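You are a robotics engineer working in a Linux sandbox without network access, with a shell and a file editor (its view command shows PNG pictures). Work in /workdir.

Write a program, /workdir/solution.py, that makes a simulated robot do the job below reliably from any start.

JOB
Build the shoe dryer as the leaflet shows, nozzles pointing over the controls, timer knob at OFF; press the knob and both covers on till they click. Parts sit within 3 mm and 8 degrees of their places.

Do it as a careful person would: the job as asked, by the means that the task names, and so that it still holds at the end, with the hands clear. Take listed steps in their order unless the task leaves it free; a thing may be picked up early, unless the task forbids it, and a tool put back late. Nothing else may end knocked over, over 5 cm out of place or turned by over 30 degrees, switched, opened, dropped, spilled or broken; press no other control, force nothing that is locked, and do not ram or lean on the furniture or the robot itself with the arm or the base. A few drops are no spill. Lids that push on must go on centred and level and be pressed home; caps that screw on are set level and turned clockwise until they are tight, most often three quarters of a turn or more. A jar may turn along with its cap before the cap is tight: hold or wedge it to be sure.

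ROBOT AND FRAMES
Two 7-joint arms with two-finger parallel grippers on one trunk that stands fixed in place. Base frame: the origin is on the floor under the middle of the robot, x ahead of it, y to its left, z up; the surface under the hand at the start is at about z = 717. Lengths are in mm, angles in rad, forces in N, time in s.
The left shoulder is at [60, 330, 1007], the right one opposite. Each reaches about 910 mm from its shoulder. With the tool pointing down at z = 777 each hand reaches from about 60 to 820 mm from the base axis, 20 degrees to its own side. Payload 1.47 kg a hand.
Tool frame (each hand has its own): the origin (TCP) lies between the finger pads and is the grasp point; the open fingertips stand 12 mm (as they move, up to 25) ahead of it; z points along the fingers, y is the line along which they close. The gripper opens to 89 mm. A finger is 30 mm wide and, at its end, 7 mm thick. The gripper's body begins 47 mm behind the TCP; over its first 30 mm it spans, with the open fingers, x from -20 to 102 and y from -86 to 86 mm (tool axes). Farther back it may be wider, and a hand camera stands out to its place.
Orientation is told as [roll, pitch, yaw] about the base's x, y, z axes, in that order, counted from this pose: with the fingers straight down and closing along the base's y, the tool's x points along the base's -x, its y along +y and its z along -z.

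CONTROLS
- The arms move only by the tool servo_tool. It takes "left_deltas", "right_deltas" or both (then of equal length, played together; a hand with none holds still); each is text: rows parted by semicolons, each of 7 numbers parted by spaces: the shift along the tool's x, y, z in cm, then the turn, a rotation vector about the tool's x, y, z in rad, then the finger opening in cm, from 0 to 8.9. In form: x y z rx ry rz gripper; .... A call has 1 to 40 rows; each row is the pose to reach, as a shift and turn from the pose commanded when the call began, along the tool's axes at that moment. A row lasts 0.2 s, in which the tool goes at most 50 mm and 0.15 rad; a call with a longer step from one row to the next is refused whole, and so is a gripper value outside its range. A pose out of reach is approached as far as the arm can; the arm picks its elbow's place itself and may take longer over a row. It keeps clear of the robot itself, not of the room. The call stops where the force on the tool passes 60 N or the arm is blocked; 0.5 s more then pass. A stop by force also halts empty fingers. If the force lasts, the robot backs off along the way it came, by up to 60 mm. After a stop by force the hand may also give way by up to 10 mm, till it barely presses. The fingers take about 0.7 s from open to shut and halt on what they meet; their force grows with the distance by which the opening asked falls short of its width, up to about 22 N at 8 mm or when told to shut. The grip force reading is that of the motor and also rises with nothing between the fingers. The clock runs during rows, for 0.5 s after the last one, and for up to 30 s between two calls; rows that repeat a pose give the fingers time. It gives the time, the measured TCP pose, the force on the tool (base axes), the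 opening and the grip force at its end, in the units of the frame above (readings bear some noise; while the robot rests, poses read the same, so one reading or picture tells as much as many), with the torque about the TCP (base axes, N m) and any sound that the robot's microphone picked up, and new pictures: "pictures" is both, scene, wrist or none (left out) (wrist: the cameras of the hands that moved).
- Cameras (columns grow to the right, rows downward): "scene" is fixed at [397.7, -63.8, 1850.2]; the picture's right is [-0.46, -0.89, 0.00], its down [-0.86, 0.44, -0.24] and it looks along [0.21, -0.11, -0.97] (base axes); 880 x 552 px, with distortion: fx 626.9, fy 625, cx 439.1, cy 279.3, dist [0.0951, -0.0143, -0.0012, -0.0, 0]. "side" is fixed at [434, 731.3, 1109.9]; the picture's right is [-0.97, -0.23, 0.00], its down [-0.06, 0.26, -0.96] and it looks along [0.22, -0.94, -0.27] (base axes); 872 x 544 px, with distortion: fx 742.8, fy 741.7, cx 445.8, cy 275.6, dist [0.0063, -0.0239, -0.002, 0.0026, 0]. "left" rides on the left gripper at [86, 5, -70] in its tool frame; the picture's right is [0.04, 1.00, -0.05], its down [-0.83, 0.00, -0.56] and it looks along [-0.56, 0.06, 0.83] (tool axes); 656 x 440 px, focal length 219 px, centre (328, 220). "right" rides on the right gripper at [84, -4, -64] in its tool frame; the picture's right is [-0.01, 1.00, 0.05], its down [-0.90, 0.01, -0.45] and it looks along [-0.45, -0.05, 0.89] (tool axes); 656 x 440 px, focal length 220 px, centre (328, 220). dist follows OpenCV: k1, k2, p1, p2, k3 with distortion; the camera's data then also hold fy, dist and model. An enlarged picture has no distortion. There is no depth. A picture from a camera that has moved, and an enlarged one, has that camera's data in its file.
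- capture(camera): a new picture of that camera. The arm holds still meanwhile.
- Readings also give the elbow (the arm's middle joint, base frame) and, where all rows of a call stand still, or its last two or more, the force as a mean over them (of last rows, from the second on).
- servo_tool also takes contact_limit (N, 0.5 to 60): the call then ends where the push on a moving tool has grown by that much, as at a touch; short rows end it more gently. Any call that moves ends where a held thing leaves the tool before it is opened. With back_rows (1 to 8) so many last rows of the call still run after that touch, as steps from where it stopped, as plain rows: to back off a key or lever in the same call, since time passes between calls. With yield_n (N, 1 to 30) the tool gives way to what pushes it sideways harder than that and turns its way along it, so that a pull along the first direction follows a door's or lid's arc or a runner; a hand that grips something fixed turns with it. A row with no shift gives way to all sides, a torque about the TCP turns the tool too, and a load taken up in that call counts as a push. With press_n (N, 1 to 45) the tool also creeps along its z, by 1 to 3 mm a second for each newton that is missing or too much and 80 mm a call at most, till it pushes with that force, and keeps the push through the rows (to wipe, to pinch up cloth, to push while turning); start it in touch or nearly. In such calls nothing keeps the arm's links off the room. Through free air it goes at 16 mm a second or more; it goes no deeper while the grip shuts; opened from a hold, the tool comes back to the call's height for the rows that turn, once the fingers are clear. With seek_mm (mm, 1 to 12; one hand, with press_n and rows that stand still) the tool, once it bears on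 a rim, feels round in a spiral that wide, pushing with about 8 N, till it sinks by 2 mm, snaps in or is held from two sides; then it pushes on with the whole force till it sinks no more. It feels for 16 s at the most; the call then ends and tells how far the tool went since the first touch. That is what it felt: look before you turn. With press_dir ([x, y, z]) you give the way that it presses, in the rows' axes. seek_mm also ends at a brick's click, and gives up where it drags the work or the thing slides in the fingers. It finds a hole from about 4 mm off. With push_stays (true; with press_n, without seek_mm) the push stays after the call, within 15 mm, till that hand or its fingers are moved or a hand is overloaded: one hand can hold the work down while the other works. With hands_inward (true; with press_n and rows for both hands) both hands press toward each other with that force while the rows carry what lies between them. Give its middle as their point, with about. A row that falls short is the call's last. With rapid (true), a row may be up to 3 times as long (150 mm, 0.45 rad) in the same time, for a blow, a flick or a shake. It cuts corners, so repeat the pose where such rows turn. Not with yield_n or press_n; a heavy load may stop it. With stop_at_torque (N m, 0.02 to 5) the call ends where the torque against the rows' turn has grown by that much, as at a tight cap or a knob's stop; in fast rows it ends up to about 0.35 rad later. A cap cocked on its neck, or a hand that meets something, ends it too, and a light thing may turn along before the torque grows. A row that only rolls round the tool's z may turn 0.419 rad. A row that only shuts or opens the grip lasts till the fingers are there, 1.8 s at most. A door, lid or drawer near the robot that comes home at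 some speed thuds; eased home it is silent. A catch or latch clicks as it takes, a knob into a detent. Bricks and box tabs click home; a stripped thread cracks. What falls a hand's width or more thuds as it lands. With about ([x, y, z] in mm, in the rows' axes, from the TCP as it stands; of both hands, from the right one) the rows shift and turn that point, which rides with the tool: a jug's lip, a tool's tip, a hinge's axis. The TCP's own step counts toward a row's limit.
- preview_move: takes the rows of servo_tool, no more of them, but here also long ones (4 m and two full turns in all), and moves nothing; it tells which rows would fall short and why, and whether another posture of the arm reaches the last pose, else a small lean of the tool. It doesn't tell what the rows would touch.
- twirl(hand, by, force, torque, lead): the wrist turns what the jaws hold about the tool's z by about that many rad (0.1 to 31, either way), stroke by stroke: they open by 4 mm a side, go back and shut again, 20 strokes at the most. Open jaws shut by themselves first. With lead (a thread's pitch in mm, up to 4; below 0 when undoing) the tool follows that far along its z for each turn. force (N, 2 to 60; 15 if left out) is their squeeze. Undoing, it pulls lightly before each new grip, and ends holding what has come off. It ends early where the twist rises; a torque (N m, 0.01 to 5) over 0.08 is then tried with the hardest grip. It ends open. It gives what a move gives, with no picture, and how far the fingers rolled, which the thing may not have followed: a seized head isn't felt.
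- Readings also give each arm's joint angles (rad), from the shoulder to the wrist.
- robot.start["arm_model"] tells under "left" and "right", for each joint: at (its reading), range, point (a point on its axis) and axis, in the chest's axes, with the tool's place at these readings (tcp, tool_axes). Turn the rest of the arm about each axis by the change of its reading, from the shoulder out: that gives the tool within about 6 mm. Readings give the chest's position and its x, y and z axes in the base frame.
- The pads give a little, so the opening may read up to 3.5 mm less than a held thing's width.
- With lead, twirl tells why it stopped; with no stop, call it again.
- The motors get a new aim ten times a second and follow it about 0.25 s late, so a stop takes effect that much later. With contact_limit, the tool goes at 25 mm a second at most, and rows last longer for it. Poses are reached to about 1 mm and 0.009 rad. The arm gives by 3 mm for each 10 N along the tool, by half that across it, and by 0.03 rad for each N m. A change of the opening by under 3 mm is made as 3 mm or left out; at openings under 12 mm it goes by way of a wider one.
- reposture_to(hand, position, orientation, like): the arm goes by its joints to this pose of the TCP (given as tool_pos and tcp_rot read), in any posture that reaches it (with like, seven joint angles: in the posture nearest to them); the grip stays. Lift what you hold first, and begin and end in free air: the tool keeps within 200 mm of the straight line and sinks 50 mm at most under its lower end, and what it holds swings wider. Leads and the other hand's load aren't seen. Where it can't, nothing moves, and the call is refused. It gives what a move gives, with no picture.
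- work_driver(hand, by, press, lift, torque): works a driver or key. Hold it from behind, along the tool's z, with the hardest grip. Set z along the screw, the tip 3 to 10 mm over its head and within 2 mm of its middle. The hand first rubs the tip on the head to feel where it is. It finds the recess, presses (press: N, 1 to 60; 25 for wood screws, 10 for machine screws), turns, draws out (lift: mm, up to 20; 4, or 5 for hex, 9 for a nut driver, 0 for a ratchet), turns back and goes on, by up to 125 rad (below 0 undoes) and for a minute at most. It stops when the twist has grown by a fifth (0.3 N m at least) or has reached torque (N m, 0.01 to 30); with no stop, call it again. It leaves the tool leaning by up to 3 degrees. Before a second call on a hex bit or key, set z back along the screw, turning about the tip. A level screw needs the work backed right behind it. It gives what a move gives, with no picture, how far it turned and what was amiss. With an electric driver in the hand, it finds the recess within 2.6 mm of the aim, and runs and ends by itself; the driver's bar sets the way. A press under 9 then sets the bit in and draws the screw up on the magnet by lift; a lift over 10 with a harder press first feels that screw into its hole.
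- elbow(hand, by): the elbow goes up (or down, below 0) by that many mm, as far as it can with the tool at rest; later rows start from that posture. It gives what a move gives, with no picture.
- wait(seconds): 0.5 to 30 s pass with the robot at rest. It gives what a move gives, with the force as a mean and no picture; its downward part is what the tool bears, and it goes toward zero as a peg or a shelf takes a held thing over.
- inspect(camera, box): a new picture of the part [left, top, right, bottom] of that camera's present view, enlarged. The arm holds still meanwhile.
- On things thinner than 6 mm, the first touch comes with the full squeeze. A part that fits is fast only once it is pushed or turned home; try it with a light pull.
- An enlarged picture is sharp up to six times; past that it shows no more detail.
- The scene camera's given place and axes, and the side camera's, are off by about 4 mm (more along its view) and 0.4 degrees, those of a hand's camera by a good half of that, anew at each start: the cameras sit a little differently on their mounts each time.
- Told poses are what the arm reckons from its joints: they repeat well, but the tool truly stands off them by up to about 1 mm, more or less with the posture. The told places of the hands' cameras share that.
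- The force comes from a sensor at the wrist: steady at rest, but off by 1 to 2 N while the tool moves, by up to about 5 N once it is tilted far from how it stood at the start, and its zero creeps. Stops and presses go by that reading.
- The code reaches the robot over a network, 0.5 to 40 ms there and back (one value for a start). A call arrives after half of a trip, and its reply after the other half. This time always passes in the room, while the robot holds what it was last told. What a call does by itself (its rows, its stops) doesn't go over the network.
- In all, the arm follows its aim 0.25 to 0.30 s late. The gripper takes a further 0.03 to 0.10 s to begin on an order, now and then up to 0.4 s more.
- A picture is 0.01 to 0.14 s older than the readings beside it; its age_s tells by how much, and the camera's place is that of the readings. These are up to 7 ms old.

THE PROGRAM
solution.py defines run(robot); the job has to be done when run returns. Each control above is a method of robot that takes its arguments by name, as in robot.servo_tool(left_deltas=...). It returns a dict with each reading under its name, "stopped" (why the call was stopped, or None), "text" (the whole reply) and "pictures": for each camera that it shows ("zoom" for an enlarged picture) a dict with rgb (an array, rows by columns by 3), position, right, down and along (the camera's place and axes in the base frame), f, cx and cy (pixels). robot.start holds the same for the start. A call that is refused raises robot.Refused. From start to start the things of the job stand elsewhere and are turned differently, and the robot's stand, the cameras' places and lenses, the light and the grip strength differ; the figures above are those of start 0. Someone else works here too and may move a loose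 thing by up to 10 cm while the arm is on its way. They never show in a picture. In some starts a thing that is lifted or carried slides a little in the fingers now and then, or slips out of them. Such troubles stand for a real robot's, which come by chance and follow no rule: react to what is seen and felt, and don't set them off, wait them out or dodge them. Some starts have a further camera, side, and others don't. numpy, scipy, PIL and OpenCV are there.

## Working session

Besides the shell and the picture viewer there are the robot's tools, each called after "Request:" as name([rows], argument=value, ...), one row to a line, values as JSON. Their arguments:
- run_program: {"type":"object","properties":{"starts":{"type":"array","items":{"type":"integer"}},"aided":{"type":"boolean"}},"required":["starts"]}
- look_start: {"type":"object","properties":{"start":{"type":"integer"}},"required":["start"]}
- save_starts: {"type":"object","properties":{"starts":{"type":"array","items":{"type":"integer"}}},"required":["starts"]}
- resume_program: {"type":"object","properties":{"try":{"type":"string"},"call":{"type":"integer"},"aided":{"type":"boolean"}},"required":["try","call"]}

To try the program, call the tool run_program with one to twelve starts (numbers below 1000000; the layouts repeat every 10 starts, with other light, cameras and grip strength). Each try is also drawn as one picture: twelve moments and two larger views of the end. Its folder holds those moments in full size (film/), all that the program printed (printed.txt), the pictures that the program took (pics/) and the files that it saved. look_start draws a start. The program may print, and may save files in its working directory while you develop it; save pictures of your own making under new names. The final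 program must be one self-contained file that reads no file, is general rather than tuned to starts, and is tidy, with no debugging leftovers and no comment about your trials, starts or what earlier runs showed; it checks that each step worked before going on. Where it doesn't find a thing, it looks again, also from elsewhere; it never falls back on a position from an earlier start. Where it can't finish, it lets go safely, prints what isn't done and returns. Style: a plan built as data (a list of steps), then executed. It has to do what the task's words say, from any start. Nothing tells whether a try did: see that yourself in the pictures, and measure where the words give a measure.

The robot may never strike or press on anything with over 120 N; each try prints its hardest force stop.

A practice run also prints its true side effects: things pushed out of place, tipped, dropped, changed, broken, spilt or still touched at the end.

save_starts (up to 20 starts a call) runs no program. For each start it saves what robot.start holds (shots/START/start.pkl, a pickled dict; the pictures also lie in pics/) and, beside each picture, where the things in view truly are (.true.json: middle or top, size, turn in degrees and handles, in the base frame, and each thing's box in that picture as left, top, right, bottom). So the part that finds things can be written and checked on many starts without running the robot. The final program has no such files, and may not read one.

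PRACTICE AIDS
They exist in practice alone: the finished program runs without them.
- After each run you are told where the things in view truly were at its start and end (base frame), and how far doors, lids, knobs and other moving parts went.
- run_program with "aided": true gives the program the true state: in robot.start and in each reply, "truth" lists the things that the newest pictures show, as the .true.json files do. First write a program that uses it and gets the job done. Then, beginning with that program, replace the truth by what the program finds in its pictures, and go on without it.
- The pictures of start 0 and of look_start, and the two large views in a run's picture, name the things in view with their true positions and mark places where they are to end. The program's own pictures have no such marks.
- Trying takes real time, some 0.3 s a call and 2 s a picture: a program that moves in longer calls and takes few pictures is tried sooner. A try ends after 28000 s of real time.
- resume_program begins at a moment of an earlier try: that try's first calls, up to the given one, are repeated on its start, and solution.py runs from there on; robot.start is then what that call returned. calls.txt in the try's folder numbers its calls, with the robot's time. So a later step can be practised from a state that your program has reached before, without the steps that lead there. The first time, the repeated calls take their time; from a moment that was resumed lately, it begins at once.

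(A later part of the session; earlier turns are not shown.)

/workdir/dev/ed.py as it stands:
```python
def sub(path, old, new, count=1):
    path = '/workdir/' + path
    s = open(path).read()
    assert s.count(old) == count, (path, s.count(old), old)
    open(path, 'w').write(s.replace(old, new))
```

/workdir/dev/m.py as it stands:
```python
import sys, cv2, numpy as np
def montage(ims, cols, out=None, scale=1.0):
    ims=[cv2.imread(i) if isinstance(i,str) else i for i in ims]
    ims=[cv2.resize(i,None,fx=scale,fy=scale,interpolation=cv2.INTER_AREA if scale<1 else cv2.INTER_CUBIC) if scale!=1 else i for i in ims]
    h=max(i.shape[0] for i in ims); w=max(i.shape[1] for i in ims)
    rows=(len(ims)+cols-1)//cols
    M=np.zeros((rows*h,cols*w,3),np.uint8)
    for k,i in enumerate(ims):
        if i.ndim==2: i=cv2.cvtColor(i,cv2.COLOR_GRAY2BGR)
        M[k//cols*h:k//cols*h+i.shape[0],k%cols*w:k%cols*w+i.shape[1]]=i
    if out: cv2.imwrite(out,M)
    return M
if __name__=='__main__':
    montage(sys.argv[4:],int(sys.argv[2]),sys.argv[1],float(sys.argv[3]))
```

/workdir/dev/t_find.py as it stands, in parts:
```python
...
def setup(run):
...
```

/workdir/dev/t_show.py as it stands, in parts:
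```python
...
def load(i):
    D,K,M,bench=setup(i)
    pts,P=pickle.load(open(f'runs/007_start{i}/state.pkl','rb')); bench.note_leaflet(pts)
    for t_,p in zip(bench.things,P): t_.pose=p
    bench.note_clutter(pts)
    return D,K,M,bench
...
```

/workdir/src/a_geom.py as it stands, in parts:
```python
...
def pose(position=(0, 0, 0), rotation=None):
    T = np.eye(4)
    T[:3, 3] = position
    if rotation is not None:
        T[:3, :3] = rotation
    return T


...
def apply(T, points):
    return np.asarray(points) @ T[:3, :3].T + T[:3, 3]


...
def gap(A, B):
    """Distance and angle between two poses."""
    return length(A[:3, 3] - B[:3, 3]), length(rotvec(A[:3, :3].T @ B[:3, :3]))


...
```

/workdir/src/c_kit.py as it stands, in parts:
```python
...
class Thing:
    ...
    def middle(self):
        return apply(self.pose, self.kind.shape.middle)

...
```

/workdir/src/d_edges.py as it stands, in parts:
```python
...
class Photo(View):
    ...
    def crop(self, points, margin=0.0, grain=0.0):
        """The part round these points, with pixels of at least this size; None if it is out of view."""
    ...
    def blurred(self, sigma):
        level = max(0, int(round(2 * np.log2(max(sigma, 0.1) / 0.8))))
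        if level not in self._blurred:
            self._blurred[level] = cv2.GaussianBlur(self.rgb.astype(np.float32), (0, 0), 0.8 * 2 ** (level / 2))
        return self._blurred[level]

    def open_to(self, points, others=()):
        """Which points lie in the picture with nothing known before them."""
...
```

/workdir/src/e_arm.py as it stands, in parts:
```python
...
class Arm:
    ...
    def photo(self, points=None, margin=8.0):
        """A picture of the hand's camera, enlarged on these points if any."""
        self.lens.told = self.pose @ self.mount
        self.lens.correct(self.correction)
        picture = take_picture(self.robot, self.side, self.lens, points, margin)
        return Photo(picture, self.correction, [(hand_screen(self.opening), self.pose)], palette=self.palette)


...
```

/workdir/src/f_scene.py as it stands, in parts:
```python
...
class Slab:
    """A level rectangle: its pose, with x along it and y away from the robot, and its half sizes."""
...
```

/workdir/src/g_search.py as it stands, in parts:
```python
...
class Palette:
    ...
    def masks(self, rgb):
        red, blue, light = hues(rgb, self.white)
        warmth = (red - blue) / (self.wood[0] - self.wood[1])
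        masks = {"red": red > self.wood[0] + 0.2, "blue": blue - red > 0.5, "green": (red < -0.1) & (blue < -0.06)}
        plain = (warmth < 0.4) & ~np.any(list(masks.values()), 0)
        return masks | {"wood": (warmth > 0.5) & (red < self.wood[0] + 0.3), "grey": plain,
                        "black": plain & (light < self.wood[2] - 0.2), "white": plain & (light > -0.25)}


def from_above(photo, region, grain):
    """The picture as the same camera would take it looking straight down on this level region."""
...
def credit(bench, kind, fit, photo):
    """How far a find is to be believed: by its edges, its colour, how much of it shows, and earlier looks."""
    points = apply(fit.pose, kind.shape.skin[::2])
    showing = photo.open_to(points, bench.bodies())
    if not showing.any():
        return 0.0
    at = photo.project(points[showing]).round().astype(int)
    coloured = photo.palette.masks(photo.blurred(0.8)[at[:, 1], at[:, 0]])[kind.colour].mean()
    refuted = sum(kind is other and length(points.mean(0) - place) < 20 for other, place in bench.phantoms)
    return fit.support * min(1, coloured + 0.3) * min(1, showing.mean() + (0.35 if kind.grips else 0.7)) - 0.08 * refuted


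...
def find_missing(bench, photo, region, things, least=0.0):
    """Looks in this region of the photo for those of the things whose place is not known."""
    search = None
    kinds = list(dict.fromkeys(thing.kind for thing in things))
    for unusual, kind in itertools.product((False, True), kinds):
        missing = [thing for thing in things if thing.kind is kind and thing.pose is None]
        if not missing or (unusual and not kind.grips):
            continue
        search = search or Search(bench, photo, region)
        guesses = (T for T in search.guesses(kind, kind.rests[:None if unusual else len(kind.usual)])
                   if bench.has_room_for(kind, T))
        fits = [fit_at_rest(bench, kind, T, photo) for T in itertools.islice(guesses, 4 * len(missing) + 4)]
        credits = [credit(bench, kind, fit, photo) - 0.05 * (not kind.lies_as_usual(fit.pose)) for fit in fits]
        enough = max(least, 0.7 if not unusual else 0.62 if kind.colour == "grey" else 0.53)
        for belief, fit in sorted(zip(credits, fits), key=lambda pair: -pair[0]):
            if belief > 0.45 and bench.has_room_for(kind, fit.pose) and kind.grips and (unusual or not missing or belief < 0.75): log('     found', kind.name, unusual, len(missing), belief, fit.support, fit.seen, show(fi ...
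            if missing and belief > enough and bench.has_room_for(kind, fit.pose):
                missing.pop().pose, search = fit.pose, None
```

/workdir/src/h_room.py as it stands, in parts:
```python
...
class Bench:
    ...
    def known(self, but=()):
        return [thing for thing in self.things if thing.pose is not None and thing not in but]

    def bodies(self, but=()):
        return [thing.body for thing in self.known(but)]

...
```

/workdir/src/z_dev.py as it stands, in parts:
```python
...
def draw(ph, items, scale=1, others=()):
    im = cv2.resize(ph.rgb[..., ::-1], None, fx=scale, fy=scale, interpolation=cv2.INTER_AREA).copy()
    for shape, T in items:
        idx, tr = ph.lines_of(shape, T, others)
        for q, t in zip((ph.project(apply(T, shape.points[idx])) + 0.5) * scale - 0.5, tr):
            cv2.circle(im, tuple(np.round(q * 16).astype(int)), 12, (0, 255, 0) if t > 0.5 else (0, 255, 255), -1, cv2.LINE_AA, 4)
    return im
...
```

```bash
cd /workdir && cp -r src bak/src_05 && ls runs | tr '\n' ' ' && cat dev/all.py && (python3 dev/t_find.py 007_start0 007_start4 007_start8 007_start11 007_start13 007_start14 007_start16 > /tmp/a.txt 2>&1 & python3 dev/t_find.py 007_start17 016_start11 016_start12 016_start15 016_start18 016_start19 > /tmp/b.txt 2>&1; wait; cat /tmp/a.txt /tmp/b.txt)
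```

```text
002_start0 003_start0 004_start0 005_start0 006_start4 007_start10 007_start11 007_start12 007_start13 007_start14 007_start15 007_start16 007_start17 007_start19 007_start8 008_start13 009_start13 010_start13 011_start13 012_start0 012_start13 013_start15 014_start15 015_start15 016_start11 016_start12 016_start15 016_start18 016_start19 import sys,glob,json,time,pickle; sys.path.insert(0,'/workdir/dev')
from m import montage
for _f in sorted(glob.glob('/workdir/src/*.py')): exec(compile(open(_f).read(),_f,'exec'))
LOGFILE=None
def start(i): return pickle.load(open(f'/workdir/shots/{i}/start.pkl','rb'))
def unpk(p):
    p=dict(p); p['rgb']=cv2.imdecode(p['rgb'],1); return p
Traceback (most recent call last):
  File "/workdir/dev/t_find.py", line 22, in <module>
    M,b=setup(run); t=time.time(); lines=[]
        ~~~~~^^^^^
  File "/workdir/dev/t_find.py", line 8, in setup
    D=pickle.load(open(f'runs/{run}/survey.pkl','rb')); B,sc,C=pickle.load(open(f'runs/{run}/cal.pkl','rb')); K=make_kinds(sc)
                  ~~~~^^^^^^^^^^^^^^^^^^^^^^^^^^^^^^^
FileNotFoundError: [Errno 2] No such file or directory: 'runs/007_start0/survey.pkl'
007_start17 19s [] [('cedar b', 0, 0.5, 0.5), ('long tu', 0, 0.57, 0.57), ('long tu', 0, 0.64, 0.94), ('nozzle', 1, 0.51, 0.51), ('nozzle', 1, 0.84, 0.84), ('short t', 0, 0.52, 0.52), ('short t', 0, 0.54, 0.54)]
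016_start11 17s [] [('cedar b', 0, 0.52, 0.52), ('cedar b', 0, 0.56, 0.56), ('fan whe', 1, 0.71, 0.71), ('nozzle', 0, 0.5, 0.5), ('nozzle', 1, 0.65, 0.79), ('nozzle', 2, 0.74, 0.74)]
016_start12 17s [] [('fan whe', 1, 0.73, 0.73), ('long tu', 0, 0.53, 0.53), ('long tu', 0, 0.54, 0.54), ('short t', 0, 0.54, 0.54), ('short t', 0, 0.55, 0.55), ('short t', 0, 0.75, 0.75), ('timer k', 1, 0.67, 0.85), ('timer k', 1, 0.67, 0.86)]
016_start15 19s ['fan wheel off [ 1.  1. -1.] tilt 137/16'] [('cedar b', 0, 0.55, 0.55), ('fan whe', 1, 0.68, 0.73), ('long tu', 0, 0.51, 0.51), ('nozzle', 1, 0.83, 0.86), ('short t', 0, 0.5, 0.5), ('short t', 0, 0.69, 0.69)]
016_start18 17s ['nozzle off [ 2. -0. -6.] tilt 60/50'] [('nozzle', 1, 0.65, 0.65), ('nozzle', 2, 0.72, 0.72), ('short t', 0, 0.55, 0.55), ('short t', 0, 0.57, 0.57)]
016_start19 16s [] [('air fil', 1, 0.72, 0.72), ('fan whe', 1, 0.74, 0.74), ('nozzle', 1, 0.73, 0.73), ('nozzle', 2, 0.73, 0.73)]
```

```bash
cd /workdir && cat > dev/t_fan.py <<'EOF'
exec(open('/workdir/dev/t_find.py').read().split("if __name__")[0])
name=sys.argv[1]
ims=[]
for run in sys.argv[2:]:
    M,b=setup(run); log=lambda *a: None
    find_missing(b,M,Slab(b.board.pose,b.board.half+[180,120]),b.things)
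    th=[t for t in b.things if t.kind.name==name][0]
    c=M.crop(th.middle[None],45)
    a=draw(c,[],4); d=draw(c,[th.body],4,b.bodies((th,)))
    ims.append(np.vstack([cv2.resize(a,(400,400)),cv2.resize(d,(400,400))]))
cv2.imwrite('v/t.png',np.hstack(ims))
EOF
python3 dev/t_fan.py "fan wheel" 016_start11 016_start12 016_start15 016_start19
```

```text
(no output)
```

View /workdir/v/t.png

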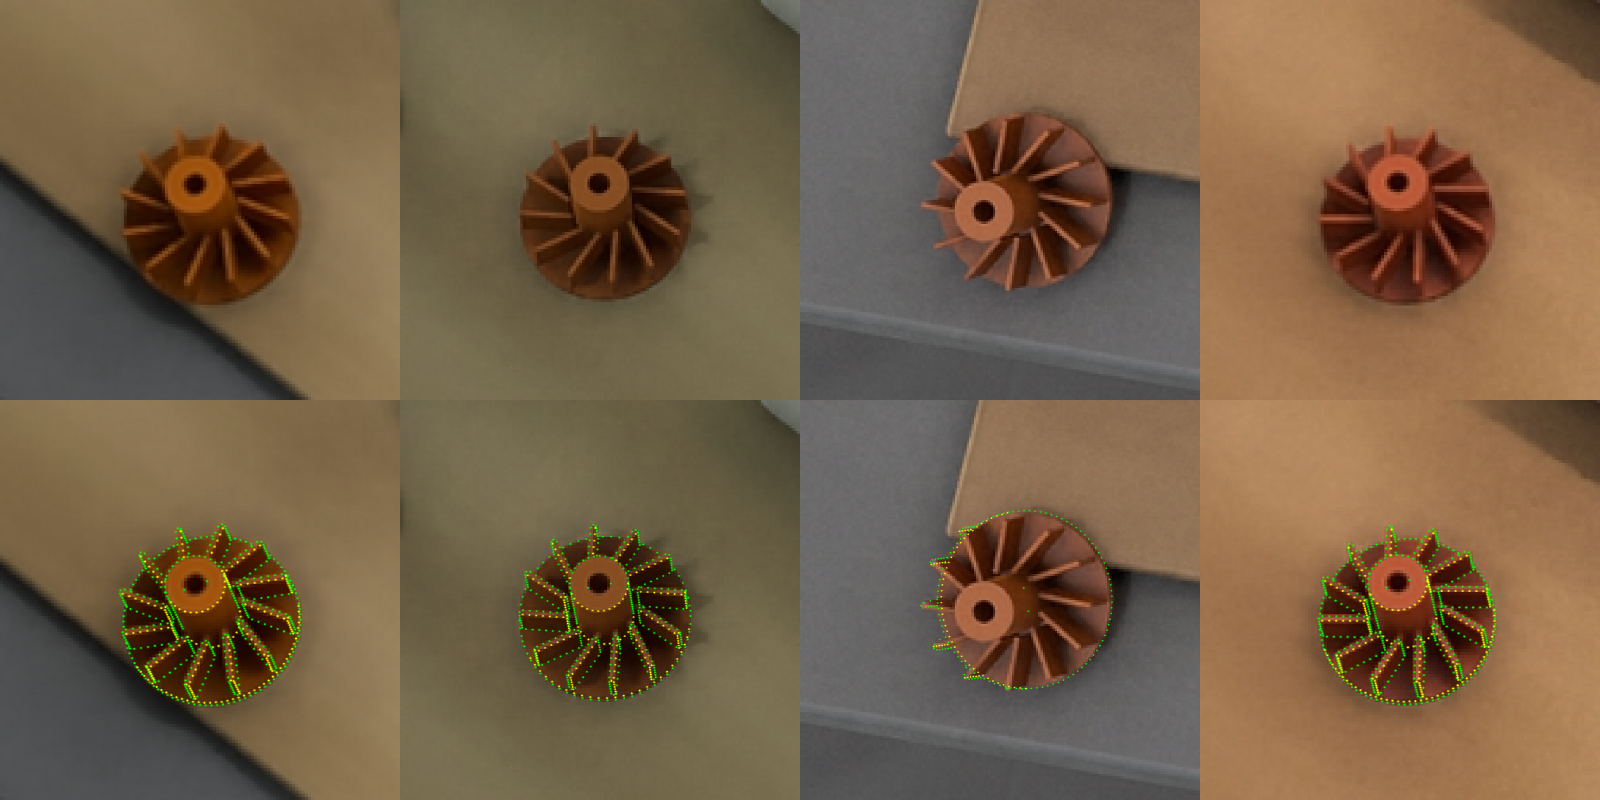

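```bash
cd /workdir && python3 - <<'EOF'
exec(open('/workdir/dev/ed.py').read())
sub('src/g_search.py','''        plain = (warmth < 0.4) & ~np.any(list(masks.values()), 0)
        return masks | {"wood": (warmth > 0.5) & (red < self.wood[0] + 0.3), "grey": plain,
                        "black": plain & (light < self.wood[2] - 0.2), "white": plain & (light > -0.25)}''',
'''        dull = ~np.any(list(masks.values()), 0)
        plain = dull & (warmth < 0.4)
        return masks | {"wood": (warmth > 0.5) & (red < self.wood[0] + 0.3), "grey": plain, "white": plain & (light > -0.25),
                        "black": dull & (light < self.wood[2] - np.where(plain, 0.2, 0.5))}''')
sub('src/g_search.py','''    showing = photo.open_to(points, bench.bodies())
    if not showing.any():''','''    showing = photo.open_to(points, bench.bodies())
    if kind.colour in ("grey", "black"):
        backdrops = [thing.body for thing in bench.known() if thing.kind.colour in ("grey", "black")]
        showing &= photo.open_to(2 * points - photo.eye, backdrops)
    if not showing.any():''')
sub('src/g_search.py','''sorted(zip(credits, fits), key=lambda pair: -pair[0]):''','''sorted(zip(credits, fits), key=lambda pair: (0.45 - pair[0]) * np.sqrt(pair[1].seen)):''')
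EOF
(python3 dev/t_find.py 007_start10 007_start8 007_start11 007_start13 007_start14 007_start16 007_start19 > /tmp/a.txt 2>&1 & python3 dev/t_find.py 007_start15 007_start17 016_start11 016_start12 016_start15 016_start18 016_start19 > /tmp/b.txt 2>&1; wait; cat /tmp/a.txt /tmp/b.txt)
```

```text
007_start10 20s [] [('fan whe', 1, 0.75, 0.75), ('long tu', 0, 0.51, 0.51), ('long tu', 0, 0.53, 0.53)]
007_start8 19s ['long tube off [-158. -636.   -8.] tilt 0/0'] [('fan whe', 1, 0.69, 0.69), ('long tu', 0, 0.65, 0.65), ('long tu', 1, 0.7, 0.7), ('nozzle', 1, 0.7, 0.7), ('short t', 0, 0.51, 0.51), ('short t', 0, 0.52, 0.52), ('short t', 0, 0.54, 0.54), ('timer k', 0, 0.52, 0.56)]
007_start11 21s [] [('cedar b', 0, 0.5, 0.5), ('cedar b', 0, 0.53, 0.53), ('cedar b', 0, 0.54, 0.54), ('fan whe', 1, 0.72, 0.72), ('long tu', 0, 0.62, 0.62), ('nozzle', 1, 0.54, 0.54), ('nozzle', 1, 0.71, 0.83), ('nozzle', 2, 0.75, 0.75), ('short t', 0, 0.51, 0.51), ('short t', 0, 0.54, 0.54)]
007_start13 19s [] [('fan whe', 1, 0.72, 0.72), ('long tu', 0, 0.52, 0.52), ('long tu', 0, 0.62, 0.62), ('short t', 0, 0.62, 0.62)]
007_start14 22s ['MISSING short tube'] [('fan whe', 1, 0.73, 0.73), ('short t', 1, 0.6, 0.65), ('short t', 1, 0.61, 0.66), ('short t', 2, 0.69, 0.74), ('timer k', 0, 0.5, 0.5)]
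007_start16 16s [] [('long tu', 0, 0.52, 0.52), ('short t', 0, 0.51, 0.51)]
007_start19 18s [] [('air fil', 1, 0.67, 0.67), ('fan whe', 1, 0.72, 0.72), ('long tu', 0, 0.51, 0.51), ('nozzle', 1, 0.74, 0.74), ('nozzle', 2, 0.73, 0.73)]
007_start15 23s [] [('long tu', 0, 0.57, 0.57), ('nozzle', 1, 0.81, 0.86), ('short t', 0, 0.52, 0.52), ('short t', 0, 0.68, 0.68)]
007_start17 23s [] [('cedar b', 0, 0.5, 0.5), ('long tu', 0, 0.57, 0.57), ('long tu', 0, 0.64, 0.94), ('nozzle', 1, 0.51, 0.51), ('nozzle', 1, 0.84, 0.84), ('short t', 0, 0.52, 0.52), ('short t', 0, 0.54, 0.54)]
016_start11 21s [] [('cedar b', 0, 0.52, 0.52), ('cedar b', 0, 0.56, 0.56), ('fan whe', 1, 0.71, 0.71), ('nozzle', 0, 0.5, 0.5), ('nozzle', 1, 0.65, 0.79), ('nozzle', 3, 0.74, 0.74)]
016_start12 18s [] [('fan whe', 1, 0.73, 0.73), ('long tu', 0, 0.53, 0.53), ('long tu', 0, 0.54, 0.54), ('short t', 0, 0.54, 0.54), ('short t', 0, 0.55, 0.55), ('short t', 0, 0.75, 0.75)]
016_start15 22s ['fan wheel off [ 1.  1. -1.] tilt 137/16'] [('cedar b', 0, 0.55, 0.55), ('fan whe', 1, 0.68, 0.73), ('long tu', 0, 0.51, 0.51), ('nozzle', 1, 0.83, 0.86), ('short t', 0, 0.5, 0.5), ('short t', 0, 0.69, 0.69)]
016_start18 19s ['nozzle off [ 2. -0. -6.] tilt 60/50'] [('nozzle', 1, 0.65, 0.65), ('nozzle', 2, 0.72, 0.72), ('short t', 0, 0.55, 0.55), ('short t', 0, 0.57, 0.57)]
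016_start19 17s [] [('air fil', 1, 0.72, 0.72), ('fan whe', 1, 0.74, 0.74), ('nozzle', 1, 0.73, 0.73), ('nozzle', 2, 0.73, 0.73)]
```

View /workdir/v/find_007_start14.jpg

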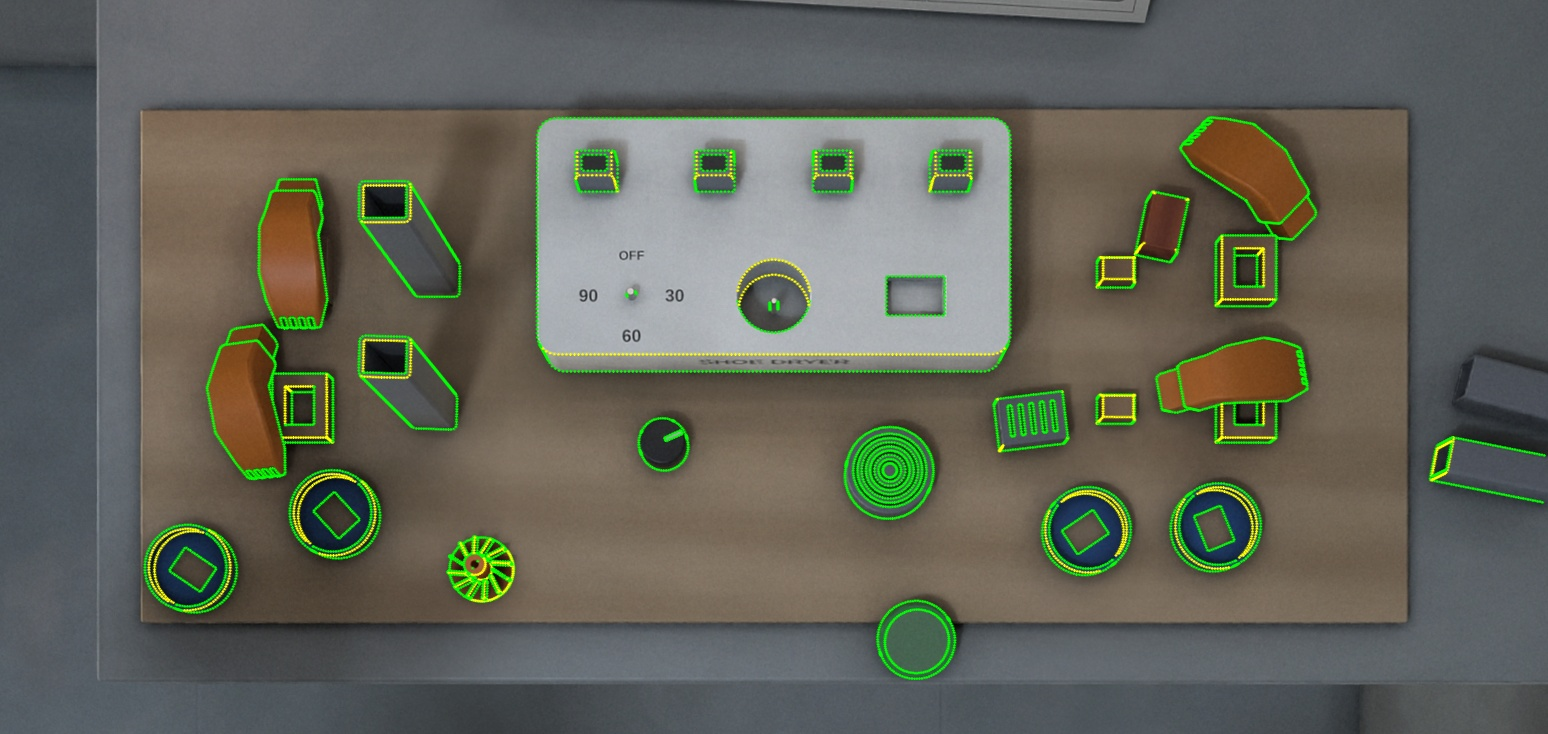

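View /workdir/v/find_007_start8.jpg

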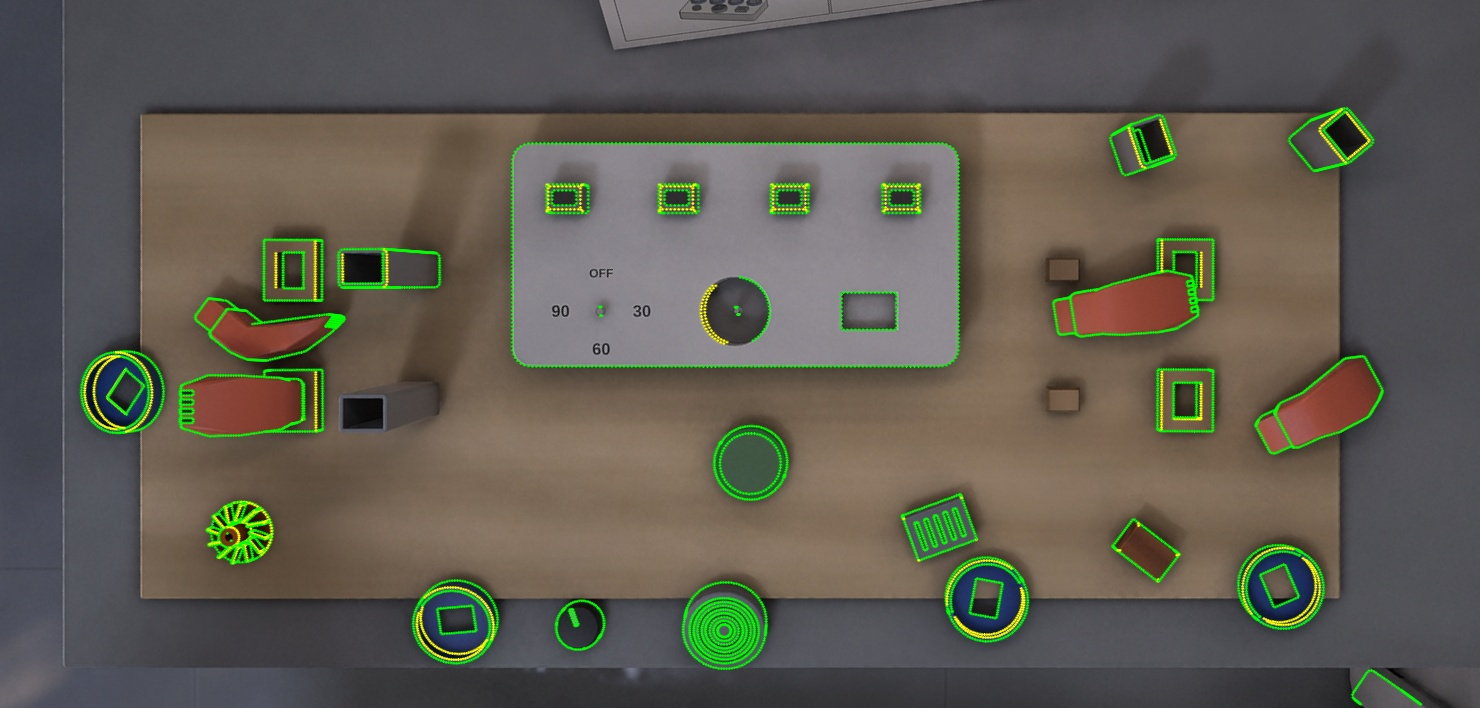

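```bash
cd /workdir && python3 - <<'EOF'
import json,glob
for s in range(20):
    seen={}
    for f in glob.glob(f'shots/{s}/pics/*.true.json'):
        tr=json.load(open(f)); tr=tr['things'] if isinstance(tr,dict) else tr
        for t in tr:
            if 'centre' in t: seen[(t['name'],tuple(round(v) for v in t['centre']))]=t.get('tilt',0)
    print(s,[(k[0].replace('toe ','').replace(' air',''),k[1],v) for k,v in sorted(seen.items()) if v>3 and 'nozzle' not in k[0]], 'nozzles', sorted(v for k,v in seen.items() if 'nozzle' in k[0]))
EOF
```

```text
0 [('air filter', (497, -197, 729), 14)] nozzles [1, 1, 1, 52]
1 [] nozzles [1, 57, 60, 66]
2 [('cedar block', (571, -135, 728), 17), ('drip cup', (591, -231, 724), 14)] nozzles [60, 60, 66, 66]
3 [('drip cup', (527, 58, 726), 13), ('drip cup', (546, -542, 726), 12)] nozzles [60, 60, 60, 60]
4 [('air filter', (552, -111, 725), 17), ('short tube', (712, -480, 727), 90), ('short tube', (752, -466, 724), 90)] nozzles [53, 60, 61, 85]
5 [('fan wheel', (443, 501, 733), 16)] nozzles [60, 60, 66, 85]
6 [('air filter', (539, -145, 730), 15), ('fan wheel', (516, 123, 735), 13), ('intake cover', (511, 241, 731), 11)] nozzles [1, 50, 60, 60]
7 [('drip cup', (616, -55, 739), 14)] nozzles [1, 1, 60, 60]
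8 [('drip cup', (531, 149, 723), 12), ('drip cup', (667, 373, 724), 14), ('intake cover', (539, -25, 725), 12)] nozzles [1, 50, 66, 85]
9 [('air filter', (516, 156, 724), 18), ('drip cup', (538, 4, 722), 11)] nozzles [1, 54, 60, 85]
10 [('air filter', (497, -197, 728), 14)] nozzles [1, 1, 1, 52]
11 [] nozzles [1, 57, 60, 66]
12 [('cedar block', (573, -134, 728), 18), ('drip cup', (591, -231, 724), 14)] nozzles [60, 60, 66, 66]
13 [('drip cup', (527, 58, 726), 13), ('drip cup', (546, -542, 726), 12)] nozzles [60, 60, 60, 60]
14 [('air filter', (553, -111, 725), 17), ('short tube', (709, -472, 727), 90), ('short tube', (759, -481, 724), 90)] nozzles [53, 53, 60, 61]
15 [('fan wheel', (442, 501, 733), 16)] nozzles [60, 61, 66, 85]
16 [('air filter', (539, -145, 730), 15), ('fan wheel', (517, 123, 735), 13), ('intake cover', (511, 241, 731), 11)] nozzles [1, 50, 60, 60]
17 [('drip cup', (616, -55, 739), 14)] nozzles [1, 1, 60, 60]
18 [('drip cup', (530, 150, 723), 12), ('drip cup', (666, 374, 724), 14), ('intake cover', (539, -25, 725), 12)] nozzles [1, 50, 66, 85]
19 [('air filter', (516, 156, 724), 19), ('drip cup', (537, 4, 722), 11)] nozzles [1, 53, 60, 85]
```

```bash
cd /workdir && cat > dev/t_cand.py <<'EOF'
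exec(open('/workdir/dev/t_find.py').read().split("if __name__")[0])
rows=[]
for arg in sys.argv[1:]:
    run,name=arg.split(':')
    M,b=setup(run); log=lambda *a: None
    cands=[]
    credit0=globals().setdefault('credit00',credit)
    def credit(bench,kind,fit,photo):
        c=credit0(bench,kind,fit,photo)
        if kind.name==name: cands.append((c,fit,kind))
        return c
    find_missing(b,M,Slab(b.board.pose,b.board.half+[180,120]),b.things)
    ims=[]; shown=[]
    for c,fit,kind in sorted(cands,key=lambda c:-c[0]):
        if any(np.dot(gap(fit.pose,T),(1,20))<1.5 for T in shown): continue
        shown.append(fit.pose)
        cr=M.crop(apply(fit.pose,kind.shape.middle)[None],kind.shape.radius+12)
        d=draw(cr,[(kind.shape,fit.pose)],300/cr.size.max(),[])
        d=cv2.copyMakeBorder(d,0,300,0,300,0)[:300,:300].copy()
        cv2.putText(d,'%.2f %.2f %d t%d'%(c,fit.support,fit.seen,np.degrees(np.arccos(fit.pose[2,2].clip(-1,1)))),(3,15),0,0.55,(255,255,255),1)
        ims.append(d)
        if len(ims)==6: break
    rows.append(np.hstack(ims+[np.zeros((300,300,3),np.uint8)]*(6-len(ims))))
cv2.imwrite('v/t.png',np.vstack(rows))
EOF
python3 dev/t_cand.py "007_start8:long tube" "007_start14:short tube" "016_start15:fan wheel" "007_start8:peg"
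```

```text
(no output)
```

View /workdir/v/t.png

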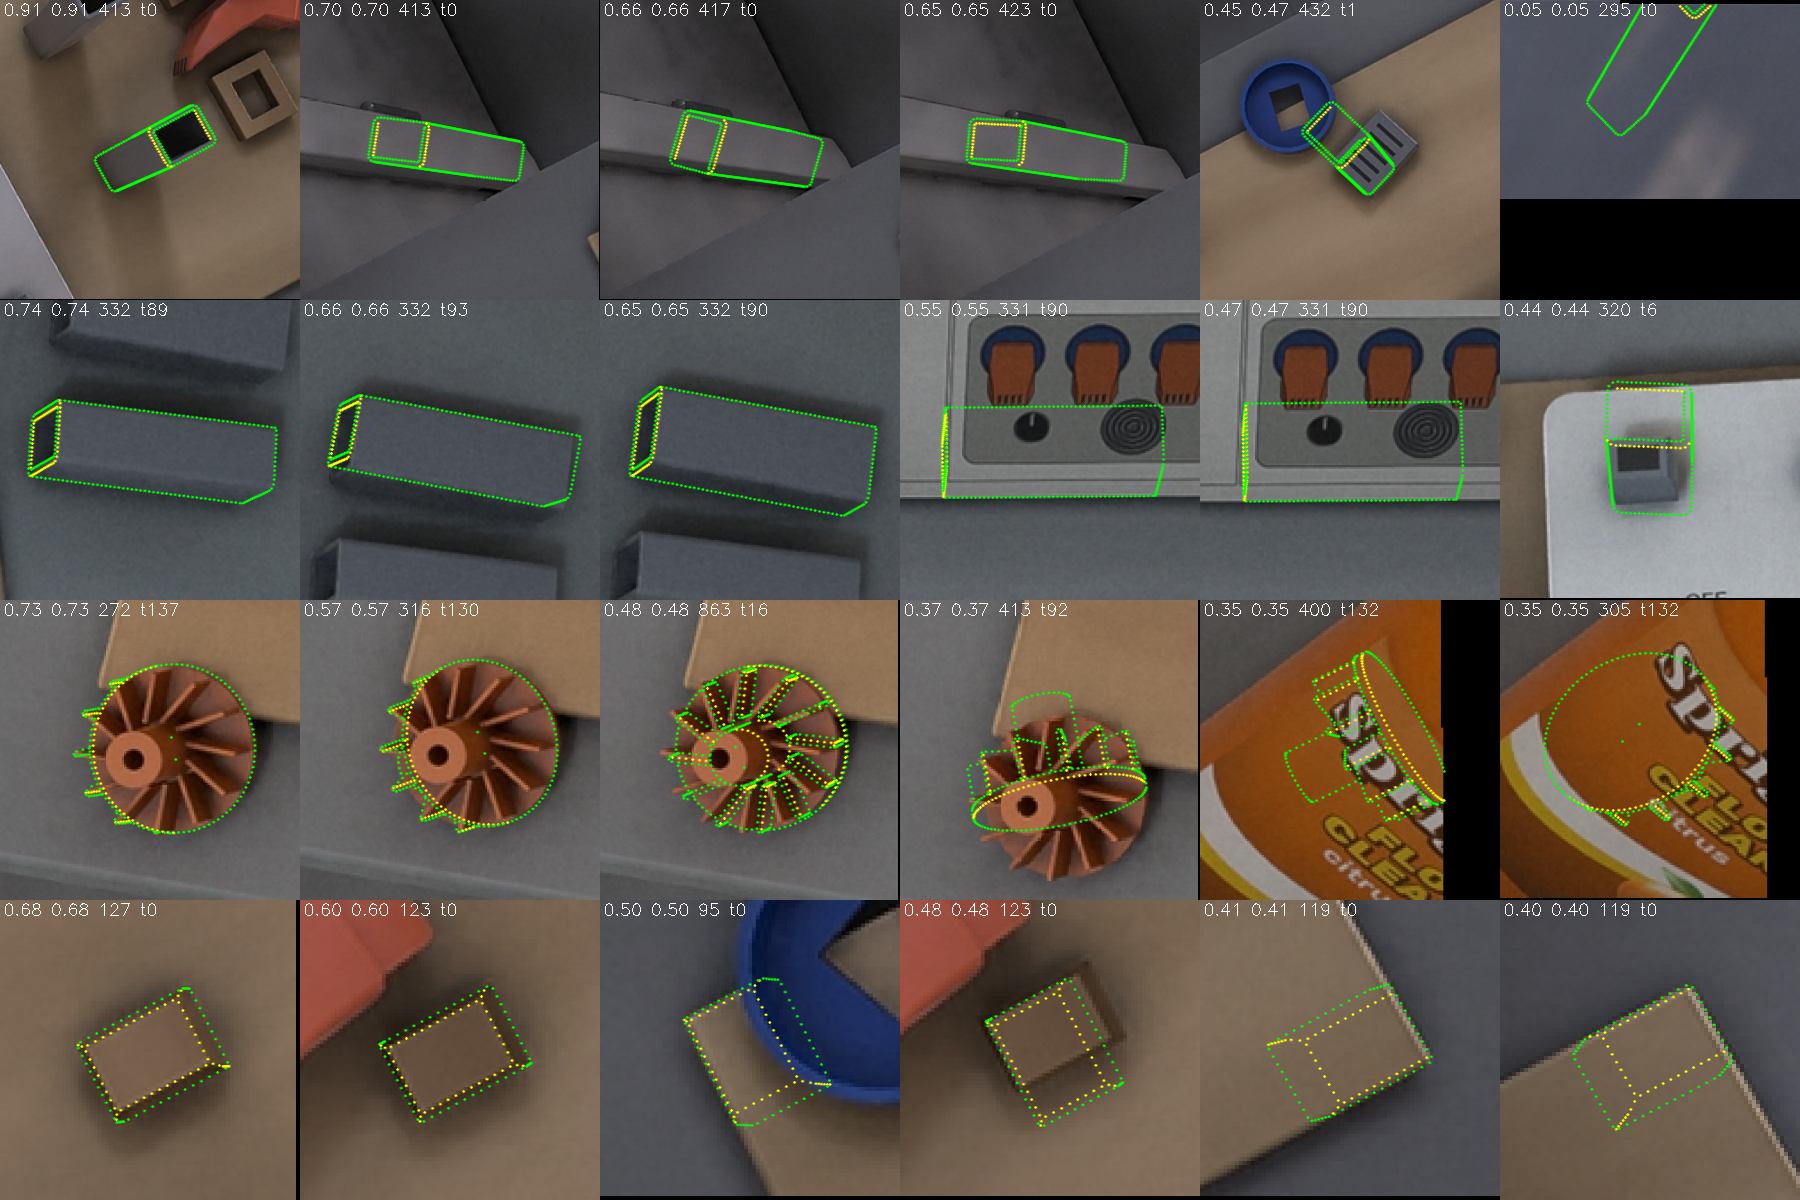

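```bash
cd /workdir && cat > /tmp/t.py <<'EOF'
exec(open('/workdir/dev/t_find.py').read().split("if __name__")[0])
ims=[]
for run in ['007_start8','016_start18','016_start12']:
    M,b=setup(run)
    reg=Slab(b.board.pose,b.board.half+[60,40])
    fl=from_above(M,reg,1.0); m=M.palette.masks(fl.blurred(0.8))
    im=np.zeros_like(fl.rgb)
    for c,col in [('wood',(0,90,130)),('grey',(128,128,128)),('black',(255,0,255)),('red',(0,0,255)),('blue',(255,0,0)),('green',(0,255,0)),('white',(255,255,255))]: im[m[c]]=col
    ims.append(cv2.resize(np.hstack([fl.rgb[...,::-1],im]),(1800,400))); print(M.palette.white,M.palette.wood)
cv2.imwrite('v/t.png',np.vstack(ims))
EOF
python3 /tmp/t.py
```

```text
[137. 133. 140.] (np.float64(0.15026926689894216), np.float64(-0.2321539305418303), np.float64(-0.3223030004248166))
[222. 220. 187.] (np.float64(0.11237235261546225), np.float64(-0.24261421992342963), np.float64(-0.4887249724246865))
[159.  167.5 159. ] (np.float64(0.15931370879330214), np.float64(-0.2508352486272887), np.float64(-0.6107422550828204))
```

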